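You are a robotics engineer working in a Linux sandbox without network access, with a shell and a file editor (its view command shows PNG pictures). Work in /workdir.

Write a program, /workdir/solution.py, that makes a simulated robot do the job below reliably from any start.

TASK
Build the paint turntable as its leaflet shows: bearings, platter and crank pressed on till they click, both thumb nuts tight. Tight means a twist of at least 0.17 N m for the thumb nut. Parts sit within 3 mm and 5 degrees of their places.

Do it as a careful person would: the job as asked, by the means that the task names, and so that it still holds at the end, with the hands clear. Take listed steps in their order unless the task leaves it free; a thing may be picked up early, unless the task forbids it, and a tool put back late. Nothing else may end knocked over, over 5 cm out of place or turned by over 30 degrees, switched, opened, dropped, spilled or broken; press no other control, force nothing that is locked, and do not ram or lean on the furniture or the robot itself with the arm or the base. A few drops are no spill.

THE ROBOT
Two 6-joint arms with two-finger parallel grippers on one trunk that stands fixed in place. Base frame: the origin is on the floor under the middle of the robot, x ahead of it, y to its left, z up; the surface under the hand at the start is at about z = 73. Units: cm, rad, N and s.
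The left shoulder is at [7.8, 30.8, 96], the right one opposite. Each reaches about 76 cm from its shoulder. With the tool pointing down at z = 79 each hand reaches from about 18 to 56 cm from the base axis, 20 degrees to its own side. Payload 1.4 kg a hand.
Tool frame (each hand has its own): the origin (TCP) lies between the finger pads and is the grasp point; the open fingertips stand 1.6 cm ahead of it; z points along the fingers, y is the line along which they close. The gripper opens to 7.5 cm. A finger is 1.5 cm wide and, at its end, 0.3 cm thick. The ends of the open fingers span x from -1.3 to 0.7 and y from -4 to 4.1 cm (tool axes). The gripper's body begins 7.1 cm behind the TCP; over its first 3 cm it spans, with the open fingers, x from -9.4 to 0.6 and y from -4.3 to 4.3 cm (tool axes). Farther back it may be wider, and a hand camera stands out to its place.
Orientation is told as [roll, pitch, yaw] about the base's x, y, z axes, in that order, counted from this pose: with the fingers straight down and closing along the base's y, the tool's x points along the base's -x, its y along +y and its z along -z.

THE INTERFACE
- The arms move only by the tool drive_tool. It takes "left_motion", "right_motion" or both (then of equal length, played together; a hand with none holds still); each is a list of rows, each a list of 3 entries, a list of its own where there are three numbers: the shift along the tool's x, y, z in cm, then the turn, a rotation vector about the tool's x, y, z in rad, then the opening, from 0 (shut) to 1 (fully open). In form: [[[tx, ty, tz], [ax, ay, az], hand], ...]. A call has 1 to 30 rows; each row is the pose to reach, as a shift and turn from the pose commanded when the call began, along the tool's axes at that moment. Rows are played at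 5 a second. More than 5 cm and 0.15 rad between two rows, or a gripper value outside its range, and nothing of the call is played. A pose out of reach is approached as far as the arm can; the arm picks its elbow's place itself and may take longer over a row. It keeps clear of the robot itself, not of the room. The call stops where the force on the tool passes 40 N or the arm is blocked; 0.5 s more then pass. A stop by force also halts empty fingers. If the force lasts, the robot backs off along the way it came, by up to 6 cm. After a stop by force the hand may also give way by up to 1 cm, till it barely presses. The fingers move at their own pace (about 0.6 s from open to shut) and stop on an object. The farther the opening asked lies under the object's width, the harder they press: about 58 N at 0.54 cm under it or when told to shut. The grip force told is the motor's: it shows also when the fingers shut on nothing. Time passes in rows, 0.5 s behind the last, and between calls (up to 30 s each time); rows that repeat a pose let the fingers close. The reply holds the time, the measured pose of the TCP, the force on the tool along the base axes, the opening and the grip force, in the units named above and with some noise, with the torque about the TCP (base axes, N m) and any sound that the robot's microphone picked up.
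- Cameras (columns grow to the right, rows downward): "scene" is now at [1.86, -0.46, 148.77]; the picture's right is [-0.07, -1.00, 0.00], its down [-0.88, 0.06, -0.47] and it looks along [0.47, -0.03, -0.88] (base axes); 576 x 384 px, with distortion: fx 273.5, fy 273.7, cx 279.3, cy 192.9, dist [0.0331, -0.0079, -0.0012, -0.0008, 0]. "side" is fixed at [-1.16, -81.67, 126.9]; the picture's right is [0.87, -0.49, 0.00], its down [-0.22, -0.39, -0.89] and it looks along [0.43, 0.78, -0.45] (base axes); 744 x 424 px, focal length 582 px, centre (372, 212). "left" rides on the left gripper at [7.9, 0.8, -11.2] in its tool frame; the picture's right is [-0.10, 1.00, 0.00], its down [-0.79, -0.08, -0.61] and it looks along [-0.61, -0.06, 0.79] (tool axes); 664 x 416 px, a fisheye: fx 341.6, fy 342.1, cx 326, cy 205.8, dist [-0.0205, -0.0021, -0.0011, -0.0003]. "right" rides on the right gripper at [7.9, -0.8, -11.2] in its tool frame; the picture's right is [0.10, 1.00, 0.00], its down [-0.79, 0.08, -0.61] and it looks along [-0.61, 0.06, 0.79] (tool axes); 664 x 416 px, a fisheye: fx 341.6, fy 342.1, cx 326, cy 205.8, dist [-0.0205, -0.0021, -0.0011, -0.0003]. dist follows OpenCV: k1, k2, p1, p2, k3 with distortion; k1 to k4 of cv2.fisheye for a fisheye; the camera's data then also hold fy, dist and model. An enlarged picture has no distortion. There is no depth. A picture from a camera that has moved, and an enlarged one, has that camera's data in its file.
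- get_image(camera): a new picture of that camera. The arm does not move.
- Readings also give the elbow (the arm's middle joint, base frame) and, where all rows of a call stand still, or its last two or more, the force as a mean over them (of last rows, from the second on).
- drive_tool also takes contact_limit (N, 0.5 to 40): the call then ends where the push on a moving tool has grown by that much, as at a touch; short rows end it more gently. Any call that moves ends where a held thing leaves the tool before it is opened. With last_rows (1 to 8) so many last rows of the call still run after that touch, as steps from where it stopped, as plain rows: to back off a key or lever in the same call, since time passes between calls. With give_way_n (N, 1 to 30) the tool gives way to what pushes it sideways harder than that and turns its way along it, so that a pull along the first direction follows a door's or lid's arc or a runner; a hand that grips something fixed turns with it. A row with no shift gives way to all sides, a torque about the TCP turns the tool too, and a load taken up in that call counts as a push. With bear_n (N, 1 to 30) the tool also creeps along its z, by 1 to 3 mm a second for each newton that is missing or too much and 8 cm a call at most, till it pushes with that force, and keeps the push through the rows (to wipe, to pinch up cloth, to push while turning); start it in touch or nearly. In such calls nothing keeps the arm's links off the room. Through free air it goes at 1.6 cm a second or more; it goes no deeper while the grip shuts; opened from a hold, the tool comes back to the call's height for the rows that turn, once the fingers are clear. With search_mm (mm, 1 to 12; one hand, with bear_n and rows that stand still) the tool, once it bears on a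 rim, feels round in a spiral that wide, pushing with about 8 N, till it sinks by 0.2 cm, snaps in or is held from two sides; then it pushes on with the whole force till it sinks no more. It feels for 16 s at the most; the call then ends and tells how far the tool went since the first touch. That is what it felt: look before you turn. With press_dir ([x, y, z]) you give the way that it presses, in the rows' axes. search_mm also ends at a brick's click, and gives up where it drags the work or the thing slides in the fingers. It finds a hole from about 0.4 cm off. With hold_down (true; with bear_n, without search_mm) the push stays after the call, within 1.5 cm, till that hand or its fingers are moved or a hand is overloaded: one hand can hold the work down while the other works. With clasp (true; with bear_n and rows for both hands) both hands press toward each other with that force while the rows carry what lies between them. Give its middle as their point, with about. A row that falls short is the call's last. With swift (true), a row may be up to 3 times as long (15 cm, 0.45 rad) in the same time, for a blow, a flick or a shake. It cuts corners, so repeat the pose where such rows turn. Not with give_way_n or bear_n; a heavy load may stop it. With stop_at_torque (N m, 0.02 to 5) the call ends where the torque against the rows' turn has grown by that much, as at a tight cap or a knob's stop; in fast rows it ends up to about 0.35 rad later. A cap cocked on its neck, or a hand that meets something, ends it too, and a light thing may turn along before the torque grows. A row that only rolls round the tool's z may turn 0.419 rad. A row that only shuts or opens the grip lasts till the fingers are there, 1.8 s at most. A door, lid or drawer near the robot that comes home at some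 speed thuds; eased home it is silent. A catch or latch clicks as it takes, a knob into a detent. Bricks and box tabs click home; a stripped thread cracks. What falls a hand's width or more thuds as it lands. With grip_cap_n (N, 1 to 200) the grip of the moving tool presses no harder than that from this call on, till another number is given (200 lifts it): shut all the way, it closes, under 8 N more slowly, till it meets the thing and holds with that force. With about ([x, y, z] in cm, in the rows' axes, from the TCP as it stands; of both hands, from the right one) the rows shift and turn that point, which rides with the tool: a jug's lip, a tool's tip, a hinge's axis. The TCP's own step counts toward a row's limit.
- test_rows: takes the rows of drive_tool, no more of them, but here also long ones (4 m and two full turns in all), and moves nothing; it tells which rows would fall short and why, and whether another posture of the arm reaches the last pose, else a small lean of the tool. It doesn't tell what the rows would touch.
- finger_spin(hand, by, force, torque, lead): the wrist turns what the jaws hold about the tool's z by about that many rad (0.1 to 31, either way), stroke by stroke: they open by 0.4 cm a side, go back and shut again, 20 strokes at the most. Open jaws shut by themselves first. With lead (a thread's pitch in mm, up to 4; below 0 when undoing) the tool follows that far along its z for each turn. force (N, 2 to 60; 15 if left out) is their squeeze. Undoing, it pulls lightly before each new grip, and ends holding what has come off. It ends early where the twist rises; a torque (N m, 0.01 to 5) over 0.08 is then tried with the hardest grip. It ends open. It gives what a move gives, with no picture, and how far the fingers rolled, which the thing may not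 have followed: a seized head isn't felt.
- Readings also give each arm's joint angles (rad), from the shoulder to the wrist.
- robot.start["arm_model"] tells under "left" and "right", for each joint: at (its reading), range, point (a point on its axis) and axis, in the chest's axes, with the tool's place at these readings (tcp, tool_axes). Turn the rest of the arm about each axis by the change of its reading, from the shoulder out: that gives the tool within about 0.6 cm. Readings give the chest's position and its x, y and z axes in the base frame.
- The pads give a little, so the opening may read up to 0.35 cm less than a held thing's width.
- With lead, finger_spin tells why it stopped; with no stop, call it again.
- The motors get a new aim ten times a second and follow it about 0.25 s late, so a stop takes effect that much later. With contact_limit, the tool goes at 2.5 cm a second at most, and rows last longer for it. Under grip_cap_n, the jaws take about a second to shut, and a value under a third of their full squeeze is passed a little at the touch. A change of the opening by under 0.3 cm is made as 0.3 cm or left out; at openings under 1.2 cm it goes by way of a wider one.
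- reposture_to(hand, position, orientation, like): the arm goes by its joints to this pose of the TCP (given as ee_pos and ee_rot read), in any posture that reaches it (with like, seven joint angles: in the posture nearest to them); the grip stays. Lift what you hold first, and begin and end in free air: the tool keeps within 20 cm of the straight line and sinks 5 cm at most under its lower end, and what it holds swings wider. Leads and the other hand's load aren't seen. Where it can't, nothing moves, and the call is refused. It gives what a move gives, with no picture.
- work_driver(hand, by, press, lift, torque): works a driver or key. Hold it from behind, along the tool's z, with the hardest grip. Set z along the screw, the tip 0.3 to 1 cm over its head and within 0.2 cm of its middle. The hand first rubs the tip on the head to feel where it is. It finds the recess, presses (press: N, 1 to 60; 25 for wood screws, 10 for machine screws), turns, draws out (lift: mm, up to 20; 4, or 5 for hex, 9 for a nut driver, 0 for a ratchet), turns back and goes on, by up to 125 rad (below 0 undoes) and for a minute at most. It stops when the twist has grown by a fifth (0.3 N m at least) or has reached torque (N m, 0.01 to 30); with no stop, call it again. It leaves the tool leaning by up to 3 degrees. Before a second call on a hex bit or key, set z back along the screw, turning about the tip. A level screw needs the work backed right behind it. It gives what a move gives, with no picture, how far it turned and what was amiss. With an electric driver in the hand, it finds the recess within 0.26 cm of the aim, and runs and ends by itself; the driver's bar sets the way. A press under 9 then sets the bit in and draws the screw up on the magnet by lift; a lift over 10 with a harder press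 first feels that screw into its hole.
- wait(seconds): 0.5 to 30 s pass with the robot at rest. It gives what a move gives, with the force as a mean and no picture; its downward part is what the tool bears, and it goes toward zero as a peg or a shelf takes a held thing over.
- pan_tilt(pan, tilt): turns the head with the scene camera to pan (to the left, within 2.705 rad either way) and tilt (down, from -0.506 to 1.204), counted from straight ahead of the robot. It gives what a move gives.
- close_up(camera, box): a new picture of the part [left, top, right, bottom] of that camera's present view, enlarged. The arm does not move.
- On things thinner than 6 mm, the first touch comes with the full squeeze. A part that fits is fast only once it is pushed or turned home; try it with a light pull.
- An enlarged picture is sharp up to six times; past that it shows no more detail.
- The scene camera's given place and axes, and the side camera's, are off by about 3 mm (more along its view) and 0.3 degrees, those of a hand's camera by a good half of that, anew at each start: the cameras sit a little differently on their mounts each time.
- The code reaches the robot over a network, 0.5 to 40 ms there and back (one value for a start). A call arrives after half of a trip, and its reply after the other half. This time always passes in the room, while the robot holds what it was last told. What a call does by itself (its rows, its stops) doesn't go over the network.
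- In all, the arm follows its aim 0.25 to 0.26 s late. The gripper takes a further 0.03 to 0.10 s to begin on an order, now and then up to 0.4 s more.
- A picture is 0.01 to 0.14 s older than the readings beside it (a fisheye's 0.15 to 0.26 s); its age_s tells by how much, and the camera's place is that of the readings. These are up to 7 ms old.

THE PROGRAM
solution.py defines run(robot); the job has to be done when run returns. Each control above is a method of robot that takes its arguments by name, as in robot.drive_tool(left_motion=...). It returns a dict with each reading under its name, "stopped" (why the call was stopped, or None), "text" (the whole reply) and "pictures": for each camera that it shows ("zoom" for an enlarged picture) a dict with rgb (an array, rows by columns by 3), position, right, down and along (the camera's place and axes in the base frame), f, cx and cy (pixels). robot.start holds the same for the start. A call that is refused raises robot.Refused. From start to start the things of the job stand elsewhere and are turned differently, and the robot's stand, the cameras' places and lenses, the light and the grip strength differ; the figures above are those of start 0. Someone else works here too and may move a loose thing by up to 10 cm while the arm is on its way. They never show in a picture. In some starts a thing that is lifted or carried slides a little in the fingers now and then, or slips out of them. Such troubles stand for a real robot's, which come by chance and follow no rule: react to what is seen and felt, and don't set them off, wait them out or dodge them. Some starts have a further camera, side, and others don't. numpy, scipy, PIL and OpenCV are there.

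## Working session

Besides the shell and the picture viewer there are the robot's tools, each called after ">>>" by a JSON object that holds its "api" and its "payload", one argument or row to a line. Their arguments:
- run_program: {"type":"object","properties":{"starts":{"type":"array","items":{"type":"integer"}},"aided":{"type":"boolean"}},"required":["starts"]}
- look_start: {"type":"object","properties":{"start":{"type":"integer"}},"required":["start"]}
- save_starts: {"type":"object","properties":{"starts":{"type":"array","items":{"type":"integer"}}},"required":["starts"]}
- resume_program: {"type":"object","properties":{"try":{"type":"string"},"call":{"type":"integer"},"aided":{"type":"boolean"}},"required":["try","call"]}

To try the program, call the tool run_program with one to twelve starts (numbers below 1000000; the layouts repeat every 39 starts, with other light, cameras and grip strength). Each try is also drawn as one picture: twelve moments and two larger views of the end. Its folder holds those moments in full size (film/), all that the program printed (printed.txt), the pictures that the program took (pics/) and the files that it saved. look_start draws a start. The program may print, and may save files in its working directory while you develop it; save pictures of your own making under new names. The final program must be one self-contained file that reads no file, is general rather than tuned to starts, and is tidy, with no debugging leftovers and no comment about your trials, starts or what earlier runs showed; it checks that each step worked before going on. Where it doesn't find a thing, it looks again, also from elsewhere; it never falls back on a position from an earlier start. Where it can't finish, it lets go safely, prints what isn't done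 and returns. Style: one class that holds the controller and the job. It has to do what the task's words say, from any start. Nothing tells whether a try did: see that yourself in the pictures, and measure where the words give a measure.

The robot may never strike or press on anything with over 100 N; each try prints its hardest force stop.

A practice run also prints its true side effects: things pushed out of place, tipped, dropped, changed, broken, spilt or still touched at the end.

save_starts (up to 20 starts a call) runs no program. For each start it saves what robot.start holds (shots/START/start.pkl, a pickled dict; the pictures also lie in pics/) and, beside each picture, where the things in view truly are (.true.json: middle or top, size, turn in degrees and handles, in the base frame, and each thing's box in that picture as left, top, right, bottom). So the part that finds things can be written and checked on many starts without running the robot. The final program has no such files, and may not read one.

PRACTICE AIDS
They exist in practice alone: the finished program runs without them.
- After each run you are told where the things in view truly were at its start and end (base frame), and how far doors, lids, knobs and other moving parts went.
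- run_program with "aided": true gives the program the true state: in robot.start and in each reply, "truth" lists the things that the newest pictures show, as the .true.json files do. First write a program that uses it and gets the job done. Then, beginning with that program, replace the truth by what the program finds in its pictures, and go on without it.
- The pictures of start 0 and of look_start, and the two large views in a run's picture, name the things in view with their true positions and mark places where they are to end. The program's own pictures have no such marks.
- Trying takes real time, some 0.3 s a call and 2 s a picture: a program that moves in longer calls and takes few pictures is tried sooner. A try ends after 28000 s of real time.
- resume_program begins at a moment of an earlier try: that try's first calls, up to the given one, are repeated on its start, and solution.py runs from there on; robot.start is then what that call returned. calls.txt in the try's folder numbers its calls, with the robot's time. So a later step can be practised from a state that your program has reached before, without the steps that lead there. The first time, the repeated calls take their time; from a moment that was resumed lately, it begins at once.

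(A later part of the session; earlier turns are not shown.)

```bash
cd /workdir && cat src/40_planning.py src/50_control.py
```

```text
# ---------------------------------------------------------------- room for the hand

MARGINS = np.array([0, 0.25, 0.5, 0.75, 1.0, 1.5, 2.0, 3.0])
HOVER = 5.5
TILTS = np.array([-25, -16, -8, 0, 8, 16, 24, 32, 40, 46]) * DEG
TIPS = np.array([[x, y, 1.6] for x in (-0.55, 0.62) for y in (-0.5, 0.5)])


def solids_of(parts):
    return [(part.place, part.kind.bulk) for part in parts]


def raised(heights, things):
    """A height map with the (pose, pieces) of things added."""
    heights = heights.copy()
    for place, pieces in things:
        for piece in pieces:
            corners = apply(place, piece)
            cells = cv2.convexHull(np.round((corners[:, 1::-1] - GRID_ORIGIN[::-1]) / CELL * 16).astype(np.int32))
            mask = cv2.fillConvexPoly(np.zeros(GRID_SHAPE, np.uint8), cells, 1, cv2.LINE_8, 4) > 0
            heights[mask] = np.maximum(heights[mask], corners[:, 2].max() - TABLE)
    return heights


def widened(heights):
    """A height map grown by each of the margins; the bare table does not count."""
    heights = np.where(heights > 0, heights, -9).astype(np.float32)
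    return np.dstack([cv2.dilate(heights, disc(margin / CELL)) for margin in MARGINS])


def gaps(obstacles, tools, points):
    """For each tool pose, the distance of each of the hand's points from the obstacles, and its height."""
    points = carried(tools, points)
    heights = points[..., 2] - TABLE
    rows, columns = cell_of(points)
    near = heights < obstacles[rows, columns, -1] + MARGINS[-1]
    above = np.maximum(heights[near][:, None] - obstacles[rows[near], columns[near]], 0)
    distances = np.full(heights.shape, MARGINS[-1])
    distances[near] = np.minimum(np.hypot(above, MARGINS).min(1), MARGINS[-1])
    return distances, heights


def platform_gaps(arm, angles, points):
    """For each set of readings, how much more room the hand has from the robot's platform than the robot demands."""
    beyond = (carried(forward(arm, angles)[0], points) - arm.origin)[..., ::2] - PLATFORM_EDGE
    return (norm(np.maximum(beyond, 0), axis=2) + np.minimum(beyond.max(2), 0) - np.where(points[:, 0] > 2, 1.1, 1.7)).min(1)


def off_table(tools, width):
    """Tool poses raised as far as needed to keep the fingertips off the table."""
    tools = np.array(tools).reshape(-1, 4, 4)
    lowest = (tools[:, 2, :3] @ (TIPS * [1, width, 1]).T).min(1) + tools[:, 2, 3]
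    tools[:, 2, 3] += np.maximum(TABLE + 0.22 - lowest, 0)
    return tools


def rate(arm, tools, opening, obstacles):
    """The cost of each tool pose (infinite if the arm can't take it and rise from it) and its joint angles."""
    costs, angles = np.full(len(tools), np.inf), np.zeros((len(tools), 6))
    wrists = tools[:, :3, 3] - 24 * tools[:, :3, 2] - 4.4 * tools[:, :3, 0]
    chosen = np.flatnonzero((tools[:, 2, 2] < -0.3) & (norm(wrists[:, :2] - arm.points[0, :2], axis=1) < 58))
    if len(chosen):
        angles[chosen], room = solve_joints(arm, tools[chosen], offset=arm.offset)
        chosen, room = chosen[room > 0.05], room[room > 0.05]
    if len(chosen):
        above, room_above = solve_joints(arm, pose(HOVER * UP) @ tools[chosen], angles[chosen], arm.offset)
        points = hand_points(opening)
        spare = np.minimum(platform_gaps(arm, angles[chosen], points[::3]), platform_gaps(arm, above, points[::3]))
        room = np.minimum(np.minimum(room, room_above + 0.03), 0.05 + spare / 5)
        distances, heights = gaps(obstacles, tools[chosen], points)
        distances = np.where(points[:, 2] < 0.6, np.minimum(distances, np.maximum(heights, 0)), distances)
        costs[chosen] = (0.5 * np.exp(-distances / 0.22).sum(1) + 6 * np.exp(-distances.min(1) / 0.3)
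                         + 40 * (distances.min(1) < 0.1) + 4 * np.exp(-room / 0.08) + np.where(room > 0.05, 0, np.inf)
                         + 4 * np.exp((0.5 - above[:, 2]) / 0.2))
    return costs, angles


def grip_pose(kind, place, heading, tilt):
    """The tool's pose in a part's frame, with the pads on the part and the fingertips no lower than it allows."""
    drop = max((TIPS - PAD) @ [np.sin(tilt), 0, np.cos(tilt)])
    return tool_pose((place, 0, kind.hold.floor + drop), heading, tilt) @ pose(-PAD)


def upright_tilt(grips):
    """The tool's tilt at which a part that has this pose in the tool's frame stands most upright."""
    return np.arctan2(-grips[..., 0, 2], -grips[..., 2, 2])


def least_lean(grips):
    """The least lean with which a part in this grip can be set down on the table."""
    tilts = np.clip(upright_tilt(grips), -24 * DEG, 42 * DEG)
    return np.arccos(np.clip(-grips[..., 0, 2] * np.sin(tilts) - grips[..., 2, 2] * np.cos(tilts), -1, 1))


def overturned(part):
    return lean(part.place) > part.kind.hold.settles + 5 * DEG


def standing_grips(part):
    """Tool poses and widths for the grips in which a part is put on its seat."""
    kind = part.kind
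    holds = [grip_pose(kind, place, heading, tilt) for place in kind.hold.places
             for heading in kind.hold.headings or np.arange(24) * 15 * DEG for tilt in TILTS]
    frame = part.place if kind.hold.headings else swung(part.place)
    return [] if overturned(part) else [(frame @ hold, kind.hold.width) for hold in holds]


def lying_grips(part):
    """Tool poses and widths for grips across a part that does not stand, with a level closing line."""
    kind, axes = part.kind, part.place[:3, :3].T
    if lean(part.place) < 12 * DEG:
        return []
    if kind is CRANK:
        spans = [(line, (x, 0, 0.8), width) for line, x, width in zip(axes, (1.23, 0, 0), (4.46, 2, 1.6)) if abs(line[2]) < 0.3]
    elif kind is COVER:
        spans = [(line, (0, 0, 0.4), width) for line, width in zip(axes[1:], (3.2, 0.8)) if abs(line[2]) < 0.3]
    else:
        radii = norm(kind.corners[:, :2], axis=1)
        middle = 0, 0, kind.corners[radii > radii.max() - 0.02, 2].mean()
        lines = ring(1, 0, corners=24)[:12] if abs(axes[2, 2]) > 0.98 else [np.cross(UP, axes[2])]
        spans = [(line, middle, 2 * radii.max()) for line in lines]
    return [(tool_pose(apply(part.place, middle), np.arctan2(line[1], line[0]) + side, tilt) @ pose(0.2 * UP - PAD), width)
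            for line, middle, width in spans for side in (-np.pi / 2, np.pi / 2) for tilt in np.arange(-28, 57, 4) * DEG]


def moved_with(kind, tool, old, new):
    """A tool pose that follows a part from its old pose to its new one, but not a round part's turn about its axis."""
    if kind.hold.headings:
        return new @ inv(old) @ tool
    return pose(new[:3, 3], np.cross(old[:3, 2], new[:3, 2])) @ pose(-old[:3, 3]) @ tool


def squared(kind, grip, pivot):
    """A part's pose in the tool's frame once the pads have centred its pivot and turned it flat against them."""
    if kind.hold.headings:
        across = grip[:3, np.abs(grip[1, :3]).argmax()]
        across = across * np.sign(across[1])
    else:
        across, pivot = np.array([0, 1, 0]) - grip[1, 2] * grip[:3, 2], pivot * UP
    pivot = apply(grip, pivot)
    return pose(pivot * [1, 0, 1], np.cross(across / norm(across), [0, 1, 0])) @ pose(-pivot) @ grip


def opening_for(width):
    return min(width + 1.8, 7.5)


HEAD_POSES = [(-0.12, 1.04), (-0.12, 1.04), (0.1, 1.0), (-0.3, 1.0), (-0.12, 1.12), (-0.12, 0.96), (-0.12, 1.04)]
CROWDED = 45  # a grip that costs more would touch something
STROKE_STEP, STROKE_OPENING = 7.5 * DEG, 3.8
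TIGHT = 0.19  # N m beyond the joints' friction, in three readings running; the task asks for 0.17


class Setback(Exception):
    """A step did not work and may be tried again."""


class Builder:
    """Controls both arms and carries out the job."""

    def __init__(self, robot):
        self.robot, self.clicked = robot, False
        self.arms = [make_arm(name, robot.start) for name in ('right', 'left')]
        self.take_readings(robot.start)
        self.lenses = robot.start['pictures']
        for arm in self.arms:
            arm.mount = inv(self.tool_of(arm)) @ camera_of(self.lenses[arm.name])
        self.base, self.parts, self.fixtures, self.clutter, self.bare = None, [], [], None, None
        self.steps = [SimpleNamespace(kind=kind, seat=pose((x, 0, z)), entry=entry, part=None, fast=False, done=False)
                      for kind, x, z, entry in LEAFLET]

    # ------------------------------------------------------------ moving

    def take_readings(self, reply):
        self.reply = reply
        self.clicked |= 'snap' in reply['text']
        for arm in self.arms:
            turn = Rotation.from_euler('xyz', reply[arm.name + '_ee_rot']) * Rotation.from_rotvec((0, np.pi, 0))
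            tool = pose(reply[arm.name + '_ee_pos'] + arm.origin, turn.as_rotvec())
            arm.read = solve_joints(arm, tool, np.array(reply[arm.name + '_joint angles'])[JOINTS])[0][0]
            arm.width = reply[arm.name + '_grip_width']

    def tool_of(self, arm):
        """Where the tool truly is, by the readings and the calibration."""
        return forward(arm, arm.read + arm.offset)[0]

    def speeds_of(self, arm, point):
        """How a point that rides with the tool shifts and turns with each joint."""
        tool, jacobian = forward(arm, arm.read + arm.offset)
        jacobian[:3] += np.cross(jacobian[3:], point - tool[:3, 3], axis=0)
        return jacobian

    def play(self, arm, aims, opening=None, squeeze=FULL_GRIP):
        """Commands the joint angles of each row in turn."""
        if opening is not None:
            arm.opening = float(np.clip(opening, 0, 7.5))
        options, arm.squeeze = {} if squeeze == arm.squeeze else {'grip_cap_n': squeeze}, squeeze
        for first in range(0, len(aims), 30):
            chunk = np.array(aims[first:first + 30])
            steps = [twist(step) for step in inv(forward(arm, arm.aim)[0]) @ forward(arm, chunk)[0]]
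            rows = [[step[:3].tolist(), step[3:].tolist(), arm.opening / 7.5] for step in steps]
            self.take_readings(self.robot.drive_tool(**{arm.name + '_motion': rows}, **options))
            if self.reply['stopped'] or 'out of reach' in self.reply['text']:
                arm.aim = arm.read.copy()
                raise Setback(f"the {arm.name} arm stopped: {self.reply['stopped'] or 'out of reach'}")
            arm.aim = chunk[-1]

    def paced(self, arm, aims, speed):
        """Rows from the present aim through these aims, easing in and out, with the tool no faster than speed."""
        aims = np.array([arm.aim, *aims])
        tools = forward(arm, aims)[0]
        shifts = norm(np.diff(tools[:, :3, 3], axis=0), axis=1)
        turns = Rotation.from_matrix(tools[1:, :3, :3] @ tools[:-1, :3, :3].transpose(0, 2, 1)).magnitude()
        swings = np.abs(np.diff(aims, axis=0))[:, :5].max(1)
        cost = np.max([shifts / (0.2 * speed), turns / 0.125, swings / (0.009 * speed)], 0)
        cost = np.r_[0, np.cumsum(cost + 1e-9)]
        count = int(cost[-1] + 1) + (cost[-1] > 1.5)
        steps = np.minimum(1, np.minimum(np.arange(1, count + 1), np.arange(count, 0, -1)) / 2)
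        marks = np.cumsum(steps) / steps.sum() * cost[-1]
        return list(np.array([np.interp(marks, cost, joint) for joint in aims.T]).T)

    def follow(self, arm, path, speed, opening=None, free=True):
        """Takes the joints along a path, aiming ahead by what friction and sag hold back; in free air it learns these."""
        way = np.sign(np.gradient(path, axis=0)) * (np.ptp(path, axis=0) > 0.15 * DEG)
        aims = path + arm.sag + way * arm.friction
        self.play(arm, self.paced(arm, aims, speed) + [aims[-1]], opening)
        if free:
            miss = np.clip(path[-1] - arm.read, -DEG, DEG) * (np.abs(path[-1] - path[len(path) // 2]) > 0.5 * DEG)
            arm.sag += 0.4 * miss
            arm.friction += 0.12 * miss * way[-1]

    def path_through(self, arm, tools):
        path, room = solve_joints(arm, tools, arm.read, arm.offset)
        if room[1:].min() < -0.03:
            raise Setback(f'a pose lies beyond the {arm.name} arm')
        return path

    def glide(self, arm, tool, speed=8.0, opening=None, free=True):
        """Moves the tool along a straight line."""
        self.follow(arm, self.path_through(arm, between(self.tool_of(arm), tool, 7)), speed, opening, free)

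    def rise(self, arm, height=HOVER, speed=10.0):
        self.glide(arm, lifted(self.tool_of(arm), height), speed, free=False)

    def settle(self, arm):
        """Waits till the arm stands still."""
        for _ in range(4):
            before = self.tool_of(arm)
            self.take_readings(self.robot.wait(seconds=0.5))
            if norm((self.tool_of(arm) - before)[:3, 3]) < 0.1:
                return

    def relax(self, arm, opening=None, rows=1):
        """Aims at where the arm is, so that it presses on nothing."""
        self.play(arm, self.paced(arm, [arm.read + arm.sag], 12) + [arm.read + arm.sag] * rows, opening)

    def anchor(self, arm):
        """Makes the robot's aim known again after a stop, by sending the arm to where it is."""
        self.settle(arm)
        arm.aim = arm.read.copy()
        self.take_readings(self.robot.reposture_to(
            hand=arm.name, position=self.reply[arm.name + '_ee_pos'], orientation=self.reply[arm.name + '_ee_rot'],
            like=self.reply[arm.name + '_joint angles']))

    def heights(self, without=None):
        """The height map of all that stands on the table."""
        things = [part for part in [self.base, *self.parts] if part is not without and all(part is not arm.held for arm in self.arms)]
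        return raised(self.clutter, solids_of(things) + self.fixtures)

    def obstacles(self, without=None):
        return widened(self.heights(without))

    def parked(self, arm):
        return np.abs(arm.read - PARK).max() < 0.1

    def park(self, arms):
        for arm in arms:
            if not self.parked(arm):
                self.travel(arm, PARK)

    def travel(self, arm, goal, opening=None):
        """Goes by the joints to a pose, arching over what stands in between; the other arm makes room first."""
        if goal is not PARK:
            self.park([other for other in self.arms if other is not arm])
        shares = np.linspace(0, 1, 31)[:, None]
        path = straight = arm.read + shares * (goal - arm.read)
        if self.clutter is not None:
            points, obstacles, best = hand_points(max(arm.width, opening or 0)), self.obstacles(), -np.inf
            if arm.held:
                points = np.vstack([points, apply(arm.grip, skin(arm.held.kind.bulk, 1.0))])
            for lift, fold in ((0, 0), (0.06, 0), (0.12, 0.03), (0.2, 0.05), (0.2, 0.2), (0.32, 0.1), (0.45, 0.3)):
                arch = straight + np.sin(np.pi * shares) ** 0.6 * [0, -lift, fold, 0, 0, 0]
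                distances, heights = gaps(obstacles, forward(arm, arch + arm.offset)[0], points)
                room = np.minimum(np.minimum(distances, heights - 1).min(1), 2.5 + 3 * platform_gaps(arm, arch, points))
                spare = (room - np.minimum(2.5, np.minimum(room[0] + 8 * shares, room[-1] + 8 - 8 * shares)[:, 0]))[1:-1].min()
                if spare > best + 0.05:
                    path, best = arch, spare
                if spare > -0.1:
                    break
        self.follow(arm, path, 20, opening)

    def hover(self, arm, tool, height, guess=None, opening=None):
        """Travels to so high above a tool pose."""
        self.travel(arm, solve_joints(arm, lifted(tool, height), guess, arm.offset)[0][0], opening)

    def nudge(self, arm, point, target, turn=None, lever=1, tolerance=0.03):
        """Brings a point of the tool over a target by short pulses of the wrist, which its friction turns into fine steps.

        Over means on the arc along which the shoulder alone lowers it. turn is a wanted turn about the vertical,
        which counts as a shift at the end of lever.
        """
        first, joints = self.tool_of(arm), [3, 4] if turn is None else [3, 4, 5]
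        wanted = before = None
        for _ in range(8):
            tool = self.tool_of(arm)
            now = apply(tool, point)
            speeds = self.speeds_of(arm, now)
            onto_level = np.c_[np.eye(2), -speeds[:2, 1] / speeds[2, 1]]
            error, effect = onto_level @ (target - now), onto_level @ speeds[:3, joints]
            if turn is not None:
                error = np.r_[error, lever * (turn - twist(tool @ inv(first))[5])]
                effect = np.vstack([effect, lever * speeds[5, joints]])
            if wanted is not None:
                gone = np.linalg.solve(effect, before - error)
                arm.breakaway[joints] += np.clip(np.sign(wanted) * (wanted - gone), -0.15 * DEG, 0.15 * DEG) * (wanted != 0)
                arm.breakaway = np.clip(arm.breakaway, arm.friction, arm.friction + 1.2 * DEG)
            if norm(error) < tolerance:
                return
            wanted, before = np.linalg.solve(effect, error), error
            wanted *= np.abs(wanted) * norm(effect, axis=0) > 0.4 * tolerance
            pulse, centre = np.zeros(6), arm.read + arm.sag
            pulse[joints] = np.sign(wanted) * (arm.breakaway[joints] + np.minimum(np.abs(wanted) / 0.45, 2.2 * DEG))
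            lead_in = self.paced(arm, [centre], 12) if np.abs(arm.aim - centre)[:3].max() > 0.4 * DEG else []
            self.play(arm, lead_in + [centre + pulse, centre + np.pad(wanted, (3, 3 - len(joints)))])

    def pushing(self, arm, point, force):
        """The aim with which the arm, staying where it is, pushes down at a point with this force."""
        deflection = -force * self.speeds_of(arm, point)[2] / STIFFNESS
        return arm.read + arm.sag + deflection + np.clip(deflection, -arm.friction, arm.friction)

    def lower(self, arm, depth, force=0.0):
        """Lowers the tool by the shoulder alone, which leaves the wrist as it was set."""
        speeds = self.speeds_of(arm, self.tool_of(arm)[:3, 3])[2, 1]
        aim = arm.read + arm.sag
        aim[1] += np.sign(-speeds) * arm.friction[1] - depth / speeds - force * speeds / STIFFNESS[1]
        self.play(arm, self.paced(arm, [aim], 3) + [aim])
```

```bash
cd /workdir && cat src/55_looking.py src/60_handling.py
```

```text
    # ------------------------------------------------------------ looking

    def look(self, arm, point, radius):
        """An enlarged picture from the hand's camera of what lies within radius of a point."""
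        self.settle(arm)
        lens, camera = self.lenses[arm.name], self.tool_of(arm) @ arm.mount
        ray = apply(inv(camera), point)
        middle = [lens['cx'], lens['cy']] + lens['f'] * np.arctan2(norm(ray[:2]), ray[2]) * ray[:2] / norm(ray[:2])
        size = np.array(lens['rgb'].shape[1::-1])
        half = int(np.clip(lens['f'] * np.arctan2(radius, norm(ray)), 56, 195))
        middle = np.clip(middle, half, size - half).astype(int)
        reply = self.robot.close_up(camera=arm.name, box=[int(edge) for edge in (*(middle - half), *(middle + half))])
        return make_view(reply['pictures']['zoom'], camera)

    def own_fingers(self, arm):
        return [(self.tool_of(arm), fingers(arm.width) + PALM[:1])]

    def fitted(self, *kinds):
        return [part for part in self.parts if part.seat is not None and part.kind in (kinds or KIT)]

    def loose(self, *kinds):
        return [part for part in self.parts if part.seat is None and part.kind in (kinds or KIT)]

    def assembly(self, gears=(), without=None):
        """The patches of the base and of what is fitted to it, each with what may hide it; of the gears only these."""
        covered = self.fitted(COVER)
        shown = [(part, each) for part in self.fitted(BEARING, SLEEVE, NUT) + list(gears) for each in part.kind.patches[:2]]
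        if covered:
            shown += [(covered[0], COVER.patches[0])] + [(gear, SHAFT_ENDS[GEARS.index(gear.kind)]) for gear in self.fitted(*GEARS)]
        areas = [(part, [apply(part.seat, piece) for piece in each.pieces], each.tone) for part, each in shown if part is not without]
        areas += [(None, each.pieces, each.tone) for each in BASE.patches[:2]]
        for x, post in zip(STUDS, POSTS):
            sleeved = any(sleeve.seat[0, 3] == x for sleeve in self.fitted(SLEEVE))
            areas.append((POSTS, [np.maximum(post, [-np.inf, -np.inf, 2.8 if covered else 2 * sleeved])], ANY))
        solids = [(part, apply(part.seat, piece)) for part in self.fitted() for piece in part.kind.bulk]
        solids += [(POSTS, post) for post in POSTS]
        return [patch(pieces, tone, [solid for part, solid in solids if part is not owner
                                     and solid[:, 2].max() > np.vstack(pieces)[:, 2].min() + (0.1 if owner is None else 0.9)])
                for owner, pieces, tone in areas]

    def set_base(self, place):
        self.base.place = level(place)
        self.base.place[2, 3] = TABLE + 1.6
        for part in self.fitted():
            part.place = self.base.place @ part.seat

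    def scene_view(self, pan, tilt):
        """A sharp picture of the table from the head, with both arms out of the way."""
        self.park(self.arms)
        self.take_readings(self.robot.pan_tilt(pan=pan, tilt=tilt))
        x, y = int(self.lenses['scene']['cx']), int(self.lenses['scene']['cy'])
        boxes = [[x + left, y + top, x + left + 150, y + top + 100] for top in (-97, -3) for left in (-210, -75, 60)]
        return mosaic([self.robot.close_up(camera='scene', box=box)['pictures']['zoom'] for box in boxes])

    def missing(self):
        """The parts of the kit whose places are not known."""
        wanted = list(KIT)
        for part in [self.base] * bool(self.base) + self.parts:
            wanted.remove(part.kind)
        return wanted

    def collect(self, view, tones, on_base=False):
        """Adds the missing parts that a view shows on the table, or on the base as well."""
        work = [part for part in [self.base, *self.fitted()] if part]
        known = solids_of(self.loose() + (self.fitted(*self.missing()) if on_base else work))
        ground = raised(np.zeros(GRID_SHAPE), self.fixtures + solids_of(work) * on_base)
        for part in find_kit(view, tones, self.missing(), known, ground, 0 if self.fixtures else 1.2):
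            if part.kind is BASE:
                self.base = part
                self.set_base(part.place)
            else:
                self.parts.append(part)

    def survey(self, head=HEAD_POSES[0]):
        """Finds the base, the loose parts and the clutter anew."""
        view = self.scene_view(*head)
        tones = against_table(view)
        if self.base:
            turns = [self.base.place @ spin(turn) for turn in np.arange(-10, 11) * 3 * DEG]
            match = fit(view, turns, self.assembly(), 11, [1, 1, 0.1, 0.003, 0.003, 0.04])
            if match.score > BASE.least and norm(apply(match.place, PLATE[0]) - apply(self.base.place, PLATE[0]), axis=1).max() > 1.2:
                self.set_base(match.place)
        self.parts = self.fitted()
        self.collect(view, tones)
        if not self.base:
            raise Setback('the base is not in sight')
        self.clutter, self.bare = clutter_map(view, tones, solids_of([self.base, *self.parts]))

    def view_from_above(self, arm, centre, swing=0.0, tip=0.0):
        """Takes the hand's camera to where it overlooks a point. Returns whether the arm can do that."""
        bearing, ray = np.arctan2(*(centre - arm.points[0])[1::-1]), np.array([-np.sin(0.35), 0, np.cos(0.35)])
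        choices = np.array([(distance, tilt, share) for distance in (25, 29, 34, 40, 48)
                            for tilt in np.arange(6) * 0.15 for share in (1, 0.6, 0.3)])
        tools = np.array([tool_pose(centre, bearing + swing * share, tilt) @ pose(-arm.mount[:3, 3] - distance * ray)
                          for distance, tilt, share in choices])
        angles, room = solve_joints(arm, tools, offset=arm.offset)
        distances, heights = gaps(self.obstacles(), tools, hand_points(7.5))
        costs = choices[:, 0] / 10 + 2 * np.abs(choices[:, 1] - tip) - 2 * choices[:, 2]
        costs[(room < 0.1) | (heights.min(1) < 8.5) | (distances.min(1) < 3)] = np.inf
        if np.isfinite(costs.min()):
            self.travel(arm, angles[costs.argmin()], 7.5)
        return np.isfinite(costs.min())

    def calibrate(self, arm):
        """Finds the camera's seat from the fingers, and the joints' offsets from several views of the base."""
        prior, seen = self.base.place, []
        for swing, tip in ((0, 0), (-0.8, 0.15), (0, 0.55), (0.8, 0.15)):
            if not self.view_from_above(arm, prior[:3, 3], swing, tip):
                continue
            if not seen:
                view, tool = self.look(arm, self.tool_of(arm)[:3, 3], 5.5), self.tool_of(arm)
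                match = fit(view, [tool], [patch(fingers(arm.width), DARK)], 0.6, [0.2, 0.2, 0.2, 0.003, 0.003, 0.003])
                if match.score > 0.35:
                    arm.mount = inv(match.place) @ tool @ arm.mount
            view = self.look(arm, prior[:3, 3], 14)
            turns = (0,) if seen else (0, -0.05, 0.05, -0.1, 0.1)
            match = fit(view, [self.base.place @ spin(turn) for turn in turns], self.assembly(), 4,
                        [2, 2, 2, 0.06, 0.06, 0.06], self.own_fingers(arm))
            if match.score > 0.4:
                seen.append((arm.read.copy(), inv(self.tool_of(arm)) @ match.place))
                arm.offset, place = joint_offsets(arm, seen, prior)
                self.set_base(place)
        if len(seen) < 2:
            raise Setback(f'the {arm.name} camera does not find the base')
        arm.origin += prior[:3, 3] - place[:3, 3]
        self.set_base(pose(prior[:3, 3] - place[:3, 3]) @ place)

    # ------------------------------------------------------------ choosing grips

    def nearly_seated(self, step):
        """The lowest pose in which the hand has to have room around a step's part."""
        return lifted(self.base.place @ step.seat, 0.9 if step.kind is BEARING else 0.3)

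    def seating_costs(self, step, arm, grips, obstacles):
        """For each grip, the cost of the best way to hold the part at its seat."""
        kind, goal = step.kind, self.nearly_seated(step)
        if kind is COVER:
            return rate(arm, goal @ inv(grips), kind.hold.width + 1, obstacles)[0]
        holds = np.array([spin(turn) @ grip_pose(kind, kind.hold.places[0], (kind.hold.headings or [0])[0], tilt)
                          for tilt in TILTS for turn in np.arange(24) * 15 * DEG])
        costs = rate(arm, goal @ holds, kind.hold.width + 1, obstacles)[0].reshape(len(TILTS), -1).min(1)
        return costs[np.abs(upright_tilt(grips)[:, None] - TILTS).argmin(1)]

    def plan(self, part, step=None):
        """The cheapest arm and grip that take a part straight to a step's seat, or else to a spot on the table."""
        best, obstacles = SimpleNamespace(part=part, cost=np.inf), self.obstacles(part)
        options = standing_grips(part) + ([] if step else lying_grips(part))
        for width in {width for _, width in options}:
            tools = np.array([tool for tool, each in options if each == width])
            grips, tools = inv(tools) @ part.place, off_table(tools, opening_for(width))
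            for arm in self.arms:
                costs, angles = rate(arm, tools, opening_for(width), obstacles)
                costs += 0.3 * norm(angles - arm.read, axis=1) + (part.kind is COVER) * np.abs(carried(inv(grips), PAD[None])[:, 0, 0])
                if not step:
                    leans = least_lean(grips)
                    costs += np.where(leans < part.kind.hold.settles, 10 * leans, 16 + 10 * leans * (lean(part.place) > 160 * DEG))
                    costs += (np.arccos(-tools[:, 2, 2]) / 0.6) ** 2
                elif np.isfinite(costs.min()):
                    costs += self.seating_costs(step, arm, grips, obstacles) + (upright_tilt(grips) / 0.3) ** 2
                k = costs.argmin()
                if costs[k] < best.cost:
                    best = SimpleNamespace(part=part, cost=costs[k], arm=arm, tool=tools[k], width=width)
        return best

    # ------------------------------------------------------------ picking up and putting down

    def see_part(self, arm, part, reach):
        """Measures a loose part with the hand's camera."""
        kind, middle = part.kind, apply(part.place, part.kind.middle)
        view = self.look(arm, middle, norm(np.ptp(kind.corners, axis=0)) / 2 + reach)
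        guesses = [part.place]
        if kind in GEARS and reach > 1:
            guesses += [part.place @ spin(kind.period * share) for share in (1 / 3, 2 / 3)]
        free = kind in GEARS + [CRANK] or lean(part.place) > 0.1
        spread = [0.7, 0.7, 0.5, 0.1, 0.1, 0.1] if free else [0.7, 0.7, 0.2, 0.02, 0.02, 0.1]
        nearer = [other for other in self.loose() if other is not part and norm(other.place[:3, 3] - middle) < 8
                  and (apply(other.place, other.kind.middle) - middle) @ (view.camera[:3, 3] - middle) > 0]
        match = fit(view, guesses, kind.patches, reach, spread, self.own_fingers(arm) + solids_of(nearer))
        if match.score < 0.3:
            raise Setback(f'the {kind.name} is not where it was')
        part.place = match.place

    def see_grip(self, arm, view, slack):
        """Measures how the held part sits in the hand; slack, up to 1, is how much of a slide to allow for."""
        tool, kind = self.tool_of(arm), arm.held.kind
        spread = np.array([0.3, 0.1, 0.3, 0.005, 0.05, 0.01] if kind is COVER else [0.3, 0.3, 0.3, 0.06, 0.06, 0.08])
        match = fit(view, [tool @ arm.grip], kind.patches, 0.4 + 0.6 * slack, slack * spread, self.own_fingers(arm))
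        if match.score < 0.2:
            raise Setback(f'the {kind.name} is not seen in the hand')
        arm.grip = inv(tool) @ match.place

    def check_hold(self, arm):
        if abs(arm.width - arm.span) > 0.45:
            raise Setback(f'the {arm.held.kind.name} is not in the fingers')

    def pick(self, plan):
        """Takes a part as planned, corrected by what the hand's camera shows on the way."""
        arm, part, kind, opening = plan.arm, plan.part, plan.part.kind, opening_for(plan.width)
        planned = part.place
        self.hover(arm, plan.tool, HOVER, opening=opening)
        for reach, height in ((2.5, 1.6), (0.6, 0)):
            self.see_part(arm, part, reach)
            tool = off_table(moved_with(kind, plan.tool, planned, part.place), opening)[0]
            if norm((tool - self.tool_of(arm))[:2, 3]) > 0.5:
                self.glide(arm, pose((*(tool - self.tool_of(arm))[:2, 3], 0)) @ self.tool_of(arm))
            self.glide(arm, lifted(tool, height), 5)
        miss = apply(tool, PAD) - apply(self.tool_of(arm), PAD)
        if norm(miss[:2]) > 0.12 or miss[2] < -0.1:
            self.nudge(arm, PAD, apply(tool, PAD), tolerance=0.08)
            miss = apply(tool, PAD) - apply(self.tool_of(arm), PAD)
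            if miss[2] < -0.1:
                self.lower(arm, -miss[2])
        self.relax(arm, 0, 3)
        if abs(arm.width - plan.width) > 0.45:
            self.relax(arm, opening, 3)
            raise Setback(f'the fingers miss the {kind.name}')
        if kind is COVER and not self.fixtures:
            self.fixtures.append((part.place, COVER_REST))
        arm.held, arm.span, arm.grip = part, plan.width, squared(kind, inv(self.tool_of(arm)) @ part.place, apply(inv(planned) @ plan.tool, PAD))
        self.rise(arm)
        self.check_hold(arm)
        middle = apply(self.tool_of(arm) @ arm.grip, kind.middle)
        self.see_grip(arm, self.look(arm, middle, norm(np.ptp(kind.corners, axis=0)) / 2 + 0.4), 1)

    def let_go(self, arm):
        self.relax(arm)
        self.relax(arm, arm.width + 1, 2)
        part, arm.held = arm.held, None
        part.place = self.tool_of(arm) @ arm.grip

    def put_down_poses(self, arm, away):
        """Tool poses that set the held part on free spots, and their costs; away rules out the spot that it came from.

        It is set upright if the grip allows that, on its side if it was upside down, and else as it lay.
        """
        part, kind, tool, heights = arm.held, arm.held.kind, self.tool_of(arm), self.heights()
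        taken = raised(np.maximum(heights, ~self.bare), solids_of([part]) * away)
        room = cv2.distanceTransform((taken == 0).astype(np.uint8), cv2.DIST_L2, 5) * CELL
        spots = GRID[::10, ::10][((room > 2.8) & (np.abs(GRID - [41, -5]) < [20, 40]).all(2))[::10, ::10]]
        spots = spots[np.argsort(norm(spots - (tool + self.base.place)[:2, 3] / 2, axis=1))[:70]]
        tilts = np.unique(np.clip(upright_tilt(arm.grip) / DEG, [-8, -20, -26, -34, -44], [24, 36, 43, 50, 58])) * DEG
        turns = [tool_pose((0, 0, 0), 0, tilt) for tilt in tilts] + [pose(turn=twist(part.place @ inv(arm.grip))[3:])]
        leans = np.array([lean(turn @ arm.grip) for turn in turns])
        tipping = np.where(leans < kind.hold.settles + 2 * DEG, 12 * leans,
                           20 + 40 * np.abs(leans - (88 * DEG if lean(part.place) > 160 * DEG else lean(part.place))))
        turns = np.array([spin(yaw) @ turn for turn in turns for yaw in np.arange(18) * 20 * DEG])
        tools = np.tile(turns, (len(spots), 1, 1, 1))
        tools[..., :2, 3] = spots[:, None] - (turns @ arm.grip @ pose(kind.middle))[:, :2, 3]
        tools[..., 2, 3] = [TABLE - apply(turn @ arm.grip, kind.corners)[:, 2].min() for turn in turns]
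        clear = off_table(tools, arm.span + 1)
        around = room[cell_of(carried(clear, apply(arm.grip, skin(kind.bulk, 1.5))))].min(1)
        costs = (10 * (clear[:, 2, 3] - tools[..., 2, 3].ravel()) + np.tile(np.repeat(tipping, 18), len(spots))
                 + 8 * np.exp(-around / 1.5) + 0.1 * norm(clear[:, :2, 3] - tool[:2, 3], axis=1))
        chosen = (around > 1) & (costs < 36)
        return clear[chosen], costs[chosen] + rate(arm, clear[chosen], arm.span + 1, widened(heights))[0]

    def plan_put_down(self, arm, step):
        """The tool's pose that sets the held part down where it is handy for a step, if there is one."""
        kind, tried, best = arm.held.kind, [], (np.inf, None)
        tools, costs = self.put_down_poses(arm, step is None)
        for k in np.argsort(costs):
            if costs[k] > best[0] - 3 or len(tried) > 30 or np.isinf(costs[k]):
                break
            part = SimpleNamespace(kind=kind, place=tools[k] @ arm.grip)
            if not overturned(part):
                part.place = pose((*part.place[:2, 3], TABLE)) @ spin(heading(inv(swung(part.place)) @ part.place))
            marks = apply(part.place, [[6 * (kind in (COVER, CRANK)), 0, 0], [0, 0, 6]])
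            if all(norm(marks - others, axis=1).max() > 5 for others in tried):
                tried.append(marks)
                onward = self.plan(part, None if overturned(part) else step).cost if step else 0
                best = min(best, (costs[k] + min(onward, 100), k))
        if best[1] is None:
            raise Setback(f'there is no room for the {kind.name}')
        return tools[best[1]]

    def put_down(self, arm, step=None):
        tool = self.plan_put_down(arm, step)
        self.hover(arm, tool, 4)
        self.glide(arm, lifted(tool, 0.5), 5)
        self.lower(arm, (self.tool_of(arm) - tool)[2, 3] + 0.2, 1)
        self.let_go(arm)
        self.relax(arm, opening_for(arm.span) + 0.6, 2)
        self.rise(arm, speed=6)

    # ------------------------------------------------------------ getting hold of the next part

    def set_aside(self, parts, step=None):
        """Sets the handiest of these parts down on a free spot, or first a neighbour that leaves no room for the hand."""
        plan = min((self.plan(part) for part in parts), key=lambda plan: plan.cost)
        if plan.cost > CROWDED:
            others = [self.plan(other) for other in self.loose()
                      if other is not plan.part and norm((other.place - plan.part.place)[:2, 3]) < 7]
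            others = [other for other in others if other.cost < CROWDED]
            if others:
                plan, step = min(others, key=lambda other: norm((other.part.place - plan.part.place)[:2, 3])), None
        if plan.cost > 2 * CROWDED:
            raise Setback(f'the {plan.part.kind.name} is out of reach')
        self.pick(plan)
        self.put_down(plan.arm, step)
        self.survey()
        return plan.part.kind

    def search(self, kind):
        """Looks for a part from above with the hands' cameras, and then under the parts that could hide it."""
        for x, y in ((36, -22), (58, -22), (58, 12), (36, 12)):
            arm = self.arms[y > 0]
            if not self.loose(kind) and self.view_from_above(arm, np.array([x, y, TABLE])):
                view = self.look(arm, [x, y, TABLE], 30)
                for on_base in (False, True):
                    self.collect(view, against_table(view), on_base)
        suspects = [*GEARS, PLATTER]
        while not self.loose(kind):
            parts = [part for part in self.loose() if part.kind in suspects and self.clutter[cell_of(part.place[:3, 3])] == 0]
            if not parts:
                raise Setback(f'no {kind.name} is in sight')
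            suspects.remove(self.set_aside([part for part in parts if part.kind in GEARS] or parts))

    def fetch(self, step):
        """Takes a part for a step in a grip that reaches its seat, and returns the arm that has it."""
        for _ in range(6):
            if not self.loose(step.kind):
                self.search(step.kind)
            plan = min((self.plan(part, step) for part in self.loose(step.kind)), key=lambda plan: plan.cost)
            if plan.cost < 30:
                self.pick(plan)
                return plan.arm
            self.set_aside(self.loose(step.kind), step)
        raise Setback(f'no grip takes the {step.kind.name} to its place')
```

```bash
cd /workdir && cat src/65_placing.py src/70_fitting.py src/75_nuts.py src/80_job.py src/90_run.py
```

```text
    # ------------------------------------------------------------ putting in place

    def see_base(self, arm, view, guess, reach, spread, without=None):
        """Measures the base, and how the gears on it are turned."""
        tool = self.tool_of(arm)
        blockers = self.own_fingers(arm) + ([(tool @ arm.grip, arm.held.kind.bulk)] if arm.held else [])
        match, gears = fit(view, [guess], self.assembly((), without), reach, spread, blockers), []
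        for gear in [] if self.fitted(COVER) else self.fitted(*GEARS):
            if gear is without or norm(gear.place[:2, 3] - tool[:2, 3]) > 9:
                continue
            turns = [match.place @ gear.seat @ spin(gear.kind.period * share) for share in (0, 0.25, 0.5, 0.75)]
            teeth = fit(view, turns, gear.kind.patches, 0.4, [0.2, 0.2, 0.05, 0.01, 0.01, 0.1], blockers)
            if teeth.score > 0.3 and teeth.count > 50:
                gear.seat = pose(gear.seat[:3, 3]) @ spin(heading(inv(match.place) @ teeth.place))
                gears.append(gear)
        if gears:
            match = fit(view, [match.place], self.assembly(gears, without), 0.4, spread, blockers)
        if match.score < 0.19:
            raise Setback('the base is not where it was')
        self.set_base(match.place)
        return match.place

    def look_at_work(self, arm):
        return self.look(arm, apply(self.tool_of(arm), PAD + [1.5, 0, 1]), 12 if arm.held and arm.held.kind is COVER else 7.5)

    def observe(self, arm, base, roughly=False):
        """Measures the held part and the base in one picture. Returns the base's pose and the part's pose on it."""
        self.check_hold(arm)
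        view = self.look_at_work(arm)
        self.see_grip(arm, view, 0.6 if roughly else 0.2)
        reach, spread = (1.5, [0.5, 0.5, 0.3, 0.01, 0.01, 0.02]) if roughly else (0.5, [0.12, 0.12, 0.1, 0.005, 0.005, 0.005])
        base = self.see_base(arm, view, base, reach, spread)
        return base, inv(base) @ self.tool_of(arm) @ arm.grip

    def carry_to(self, arm, step):
        """Brings the held part over its seat, turned as suits the arm and its camera best."""
        kind = step.kind
        turns = [0] if kind is COVER else np.arange(36) * 10 * DEG
        holds = np.array([spin(turn) @ inv(arm.grip) for turn in turns])
        tools = self.nearly_seated(step) @ holds
        costs, angles = rate(arm, tools, kind.hold.width + 1, self.obstacles())
        over = self.base.place @ pose((step.seat[0, 3], 0, step.entry + 2.3)) @ holds
        costs[solve_joints(arm, over, angles, arm.offset)[1] < 0.03] = np.inf
        if kind in (PLATTER, CRANK):
            costs += 0.5 * np.minimum(np.max([np.roll(costs, -k) for k in range(7)], 0), 60)
        k = np.argmin(costs + 0.2 * norm(angles - arm.read, axis=1) + 1.5 * (tools[:, :3, 1] @ self.base.place[:3, 1]) ** 2)
        if np.isinf(costs[k]):
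            raise Setback(f'the {kind.name} does not reach its place in this grip')
        self.travel(arm, solve_joints(arm, over[k], angles[k], arm.offset)[0][0])

    def come_beside(self, arm, step):
        """Sets a held gear down beside its neighbour with a tooth facing a gap, so that they can mesh sideways."""
        kind, base = step.kind, self.base.place
        neighbour, = self.fitted(GEARS[GEARS.index(kind) - 1])
        beside = np.array([step.seat[0, 3] + 0.55, 0, step.entry + 0.18])
        for attempt in range(5):
            base, local = self.observe(arm, base, attempt == 0)
            turn = wrap((0.5 - heading(neighbour.seat) / neighbour.kind.period) * kind.period - heading(local), kind.period)
            if (np.abs(local[:3, 3] - beside) < [0.3, 0.15, 0.15]).all() and abs(turn) < 0.06:
                return
            if local[2, 3] > 1.4:
                self.glide(arm, base @ pose(beside + 0.7 * UP) @ spin(heading(local) + turn) @ inv(arm.grip), 4)
            self.glide(arm, base @ pose(beside) @ spin(heading(local) + turn) @ inv(arm.grip), 3, free=False)

    def line_up(self, arm, step):
        """Sets the held part just over the mouth of its seat, by the camera. Returns what was seen there last."""
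        kind, base = step.kind, self.base.place
        gap = 0.12 if kind in GEARS[1:] else 0.55 if kind is COVER else 0.35
        for attempt in range(8):
            base, local = self.observe(arm, base, attempt == 0 and kind not in GEARS[1:])
            now, turn = base @ local, wrap(-heading(local)) if kind is COVER else None
            mouth = base @ pose((step.seat[0, 3], 0, step.entry)) @ spin(heading(local) + (turn or 0))
            arc = self.speeds_of(arm, now[:3, 3])[:3, 1]
            arc /= arc[2]
            above = now[2, 3] - mouth[2, 3]
            miss, turn_miss = norm(mouth[:3, 3] + above * arc - now[:3, 3]), 9 * abs(turn or 0)
            if above < -0.1 and miss < 0.25 and kind in GEARS[1:]:
                break
            if abs(above - gap - 0.1) > 0.3 or miss > 0.45 or turn_miss > 0.3 or lean(local) > (0.02 if kind is COVER else 0.04):
                self.glide(arm, pose(gap * arc) @ mouth @ inv(arm.grip), 4)
                turn = turn and wrap(heading(mouth) - heading(self.tool_of(arm) @ arm.grip))
            elif max(miss, turn_miss) < 0.05 + 0.008 * attempt:
                break
            self.nudge(arm, arm.grip[:3, 3], mouth[:3, 3], turn, 9)
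        return base, inv(base) @ self.tool_of(arm) @ arm.grip

    def sink(self, arm, base, step, height, turn=None):
        """Takes the held part to a height on its seat's axis, and to a heading if one is given."""
        if turn is None:
            turn = 0 if step.kind is COVER else heading(inv(base) @ self.tool_of(arm) @ arm.grip)
        self.glide(arm, base @ pose((step.seat[0, 3], 0, height)) @ spin(turn) @ inv(arm.grip), 3, free=False)

    def wiggle(self, arm):
        """Circles the wrist ever wider while the held part bears on a rim, till it drops."""
        top, centre, turns = self.tool_of(arm)[2, 3], arm.aim, np.arange(10) * np.pi / 4
        for radius in (1.4, 2.0, 2.7, 3.4, 4.2):
            self.play(arm, [centre + np.r_[0, 0, 0, np.cos(turn), np.sin(turn), 0] * radius * DEG for turn in turns] + [centre])
            if self.tool_of(arm)[2, 3] < top - 0.2:
                return

    def peck(self, arm, base, step, local):
        """Lifts a socket off its hexagon and sets it down a little further round, till it drops."""
        for turn in heading(local) + np.arange(1, 7) * 9 * DEG:
            self.sink(arm, base, step, local[2, 3] + 0.35)
            self.sink(arm, base, step, local[2, 3] + 0.35, turn)
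            self.sink(arm, base, step, step.entry - 0.9, turn)
            if (inv(base) @ self.tool_of(arm) @ arm.grip)[2, 3] < step.entry - 0.6:
                return

    def enter(self, arm, step):
        """Starts the held part on its seat. Returns the base's pose and the part's pose on it."""
        keyed = step.kind in (PLATTER, CRANK)
        for attempt in range(5):
            if keyed or not attempt:
                self.carry_to(arm, step)
            if step.kind in GEARS[1:]:
                self.come_beside(arm, step)
            base, local = self.line_up(arm, step)
            self.lower(arm, max(local[2, 3] - step.entry + 0.1, 0), 1.0)
            for stalled in (False, True):
                if stalled:
                    self.peck(arm, base, step, local) if keyed else self.wiggle(arm)
                self.sink(arm, base, step, step.entry - 0.75 - 0.15 * keyed)
                base, local = self.observe(arm, base)
                if local[2, 3] < step.entry - 0.35 - 0.15 * keyed:
                    return base, local
            self.rise(arm, 1.2 + keyed, 4)
        raise Setback(f'the {step.kind.name} does not go on')

    def push(self, arm, point, force):
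        aim = self.pushing(arm, apply(self.tool_of(arm), point), force)
        self.play(arm, self.paced(arm, [aim], 5) + [aim, aim])

    def push_home(self, arm, point, most):
        """Presses harder and harder through a point of the tool until something clicks."""
        for force in range(9, most + 1, 6):
            if not self.clicked:
                self.push(arm, point, force)
        self.relax(arm)
        self.relax(arm)

    def place(self, arm, step):
        """Puts the held part on its seat and lets go of it."""
        kind, part = step.kind, arm.held
        self.clicked = False
        if kind is BEARING:
            self.carry_to(arm, step)
            base, local = self.line_up(arm, step)
            self.lower(arm, local[2, 3] + 0.2, 1)
        else:
            base, local = self.enter(arm, step)
        if kind in (PLATTER, CRANK):
            self.push_home(arm, arm.grip[:3, 3], 27)
        elif kind not in (BEARING, NUT):
            self.sink(arm, base, step, step.seat[2, 3] - 0.1)
        self.let_go(arm)
        step.part, part.seat = part, lifted(step.seat, 0.55 * (kind is NUT)) @ spin(0 if kind is COVER else heading(local))
        step.fast = self.clicked if kind in (BEARING, PLATTER, CRANK) else kind is not NUT
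        self.set_base(self.base.place)
        self.rise(arm, 2.5)
        self.inspect(arm, step)

    def inspect(self, arm, step):
        """Checks that a part sits at its place, and takes it for loose again if not. Returns the base's pose."""
        kind, part = step.kind, step.part
        view = self.look(arm, apply(part.place, kind.middle), 12 if kind is COVER else 7.5)
        base = self.see_base(arm, view, self.base.place, 0.8, [0.3, 0.3, 0.2, 0.01, 0.01, 0.03], part)
        turns = (0, kind.period / 3, -kind.period / 3) if kind in GEARS else (0, 0.3, -0.3) if kind is CRANK else (0,)
        match = fit(view, [base @ part.seat @ spin(turn) for turn in turns], kind.patches, 0.5,
                    [0.03, 0.03, 0.4, 0.03, 0.03, 0.1 if len(turns) > 1 else 0.01], self.own_fingers(arm))
        local = inv(base) @ match.place
        allowance = 0.25 if step.fast else step.entry - step.seat[2, 3] - 0.1
        if match.score < 0.25 or abs(local[2, 3] - step.seat[2, 3]) > allowance or lean(local) > 0.1:
            step.part, part.seat, part.place = None, None, match.place
            raise Setback(f'the {kind.name} does not sit at its place')
        part.seat = lifted(step.seat, (local - step.seat)[2, 3] * (kind is NUT)) @ spin(0 if kind is COVER else heading(local))
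        return base

    def reach_over(self, part, top):
        """Brings the hand that suits best over a fitted part, with the fingertips toward this height on it."""
        holds = np.array([tool_pose((0, 0, top + 0.6), turn, tilt) @ pose((0, 0, -1.6))
                          for tilt in TILTS[2:] for turn in np.arange(24) * 15 * DEG])
        tools, obstacles, options = part.place @ holds, self.obstacles(), []
        for arm in self.arms:
            costs, angles = rate(arm, tools, 1.6, obstacles)
            costs += (np.arccos(-tools[:, 2, 2]) / 0.3) ** 2 + 1.5 * norm(angles - arm.read, axis=1)
            options.append((costs.min(), arm, tools[costs.argmin()], angles[costs.argmin()]))
        cost, arm, tool, angles = min(options, key=lambda option: option[0])
        if np.isinf(cost):
            raise Setback(f'the {part.kind.name} is out of reach')
        self.hover(arm, tool, 0.8, angles, 1.6)
        return arm, tool

    def press(self, step):
        """Presses a part that lies on its seat till it clicks, with a fingertip on either side of its middle."""
        part = step.part
        top = part.kind.pieces[0][:, 2].max() + 0.1
        arm, tool = self.reach_over(part, top)
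        tip = np.array([np.clip(0.04 - 12 * tool[2, 0], -0.52, 0.6), 0, 1.6])
        for _ in range(3):
            point = apply(self.inspect(arm, step) @ part.seat, [0, 0, top])
            arc = self.speeds_of(arm, point)[:3, 1]
            self.glide(arm, pose(point + 0.35 * arc / arc[2] - apply(tool, tip)) @ tool, 4)
            self.nudge(arm, tip, point, tolerance=0.06)
            self.clicked = False
            self.lower(arm, (apply(self.tool_of(arm), tip) - point)[2] + 0.05, 3)
            self.push_home(arm, tip, 33)
            step.fast = self.clicked
            self.rise(arm, 1.4)
            if step.fast:
                return
        raise Setback(f'the {part.kind.name} does not click')

    # ------------------------------------------------------------ the thumb nuts

    def plan_strokes(self, step):
        """The arm and the grips, in clockwise order, with which a nut is turned best."""
        obstacles, best = self.obstacles(step.part), SimpleNamespace(cost=np.inf)
        for arm in self.arms:
            for tilt in TILTS[2:]:
                holds = np.array([lifted(grip_pose(NUT, 0, -k * STROKE_STEP, tilt), 0.22) for k in range(48)])
                costs, angles = rate(arm, self.base.place @ step.seat @ holds, STROKE_OPENING, obstacles)
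                for count in (21, 17, 13, 9, 7, 5):
                    runs = (np.arange(48)[:, None] + np.arange(count)) % 48
                    totals = costs[runs].max(1) + 60 / count + (tilt / 0.25) ** 2 + 2 * np.abs(angles[runs, 5].mean(1))
                    totals[np.abs(np.diff(angles[runs], axis=1)).max((1, 2)) > 0.4] = np.inf
                    k = totals.argmin()
                    if totals[k] + self.parked(arm) < best.cost:
                        best = SimpleNamespace(arm=arm, cost=totals[k] + self.parked(arm), holds=holds[runs[k]], angles=angles[runs[k]])
        if np.isinf(best.cost):
            raise Setback('the thumb nut is out of reach')
        return best

    def stroke(self, arm, path, opening, squeeze, force=0.0, speed=14):
        """Shuts or opens the fingers and then turns the hand along a path while it bears down with a force."""
        jacobians = forward(arm, path + arm.offset)[1]
        way = np.sign(np.gradient(path, axis=0)) * (np.ptp(path, axis=0) > 0.15 * DEG)
        aims = path + arm.sag + way * arm.friction - force * jacobians[:, 2] / STIFFNESS
        self.play(arm, [arm.aim] + self.paced(arm, aims, speed), opening, squeeze)

    def twist_on(self, arm, point):
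        """The torque in N m that the hand reads against a clockwise turn about the vertical through a point."""
        lever = (self.tool_of(arm)[:3, 3] - point) / 100
        return (self.reply[arm.name + '_wrist_torque'] + np.cross(lever, self.reply[arm.name + '_wrist_force']))[2]

    def firm_stroke(self, arm, path, centre, squeeze, idle, twists):
        """Turns a nut bit by bit, bearing down to keep the base still, and notes the twist beyond the idle reading.

        Returns whether the twist has risen and stays high.
        """
        for first in range(0, len(path) - 2, 3):
            self.stroke(arm, path[first:first + 4], 0, squeeze, 13, 6)
            twists.append(self.twist_on(arm, centre) - idle)
            if min(twists[-3:]) > TIGHT and np.mean(twists[-3:]) > TIGHT + 0.05:
                return True
        return False

    def screw_down(self, step):
        """Runs a nut down with light strokes, in which the pads would slip, and tightens it with firm ones."""
        plan = self.plan_strokes(step)
        arm, part, sweep = plan.arm, step.part, (len(plan.holds) - 1) * STROKE_STEP
        self.hover(arm, self.base.place @ step.seat @ plan.holds[0], 2.5, plan.angles[0], STROKE_OPENING)
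        idle, twists, squeeze = [], [0, 0], 45
        for turns in np.arange(0, 12, sweep / (2 * np.pi)):
            nut = self.inspect(arm, step) @ pose(part.seat[:3, 3])
            path, back = (solve_joints(arm, lifted(nut, height) @ plan.holds, plan.angles, arm.offset)[0] for height in (0, 0.8))
            self.glide(arm, nut @ plan.holds[0], 4)
            if len(idle) < 2 or turns < 6.5 and not twists[2:] and (part.seat - step.seat)[2, 3] > 0.13:
                self.stroke(arm, path, 0, 8, 2)
                idle.append(self.twist_on(arm, nut[:3, 3]))
            else:
                step.fast = self.firm_stroke(arm, path, nut[:3, 3], squeeze, np.median(idle), twists)
                squeeze += 6 * (twists[-1] > 0.1)
                self.relax(arm)
            if step.fast:
                part.seat = step.seat
                self.relax(arm, STROKE_OPENING, 2)
                self.rise(arm, 2.5)
                return
            self.stroke(arm, np.vstack([arm.read, back[::-1]]), STROKE_OPENING, 8)
        raise Setback('the thumb nut does not get tight')

    # ------------------------------------------------------------ the job

    def prepare(self):
        self.survey()
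        for arm in self.arms[::-1]:
            self.calibrate(arm)

    def carry_out(self, step):
        if not step.part:
            self.place(self.fetch(step), step)
        if not step.fast:
            self.screw_down(step) if step.kind is NUT else self.press(step)
        for arm in self.arms:
            if not self.parked(arm):
                self.rise(arm, 3)

    def free_hands(self):
        """Lifts the hands off whatever they touch, and sets down what they still hold."""
        for arm in self.arms:
            if self.parked(arm):
                continue
            self.relax(arm, 0 if arm.held else arm.width + 1, 3)
            if arm.width < 0.3:
                arm.held = None
            lowest = apply(self.tool_of(arm), hand_points(arm.width))[:, 2].min()
            if lowest < TABLE + 8:
                self.rise(arm, min(TABLE + 9 - lowest, HOVER), 5)
            self.anchor(arm)
            if arm.held:
                self.put_down(arm)

    def persist(self, action, *arguments):
        """Carries out an action; after a setback it frees the hands, looks afresh and tries again."""
        for attempt, head in enumerate(HEAD_POSES):
            try:
                if attempt:
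                    self.free_hands()
                    self.survey(head)
                action(*arguments)
                return True
            except (Setback, self.robot.Refused) as reason:
                print(f'Setback: {reason}.')
        return False

    def build(self):
        if self.persist(self.prepare):
            for step in self.steps:
                step.done = self.persist(self.carry_out, step)
                if not step.done:
                    break
        for _ in range(3):
            try:
                if not all(step.done for step in self.steps):
                    self.free_hands()
                self.park(self.arms)
                break
            except (Setback, self.robot.Refused) as reason:
                print(f'Setback: {reason}.')
        undone = [step.kind.name for step in self.steps if not step.done]
        print('Not done: ' + ', '.join(undone) + '.' if undone else 'The turntable is built.')


def run(robot):
    Builder(robot).build()
```

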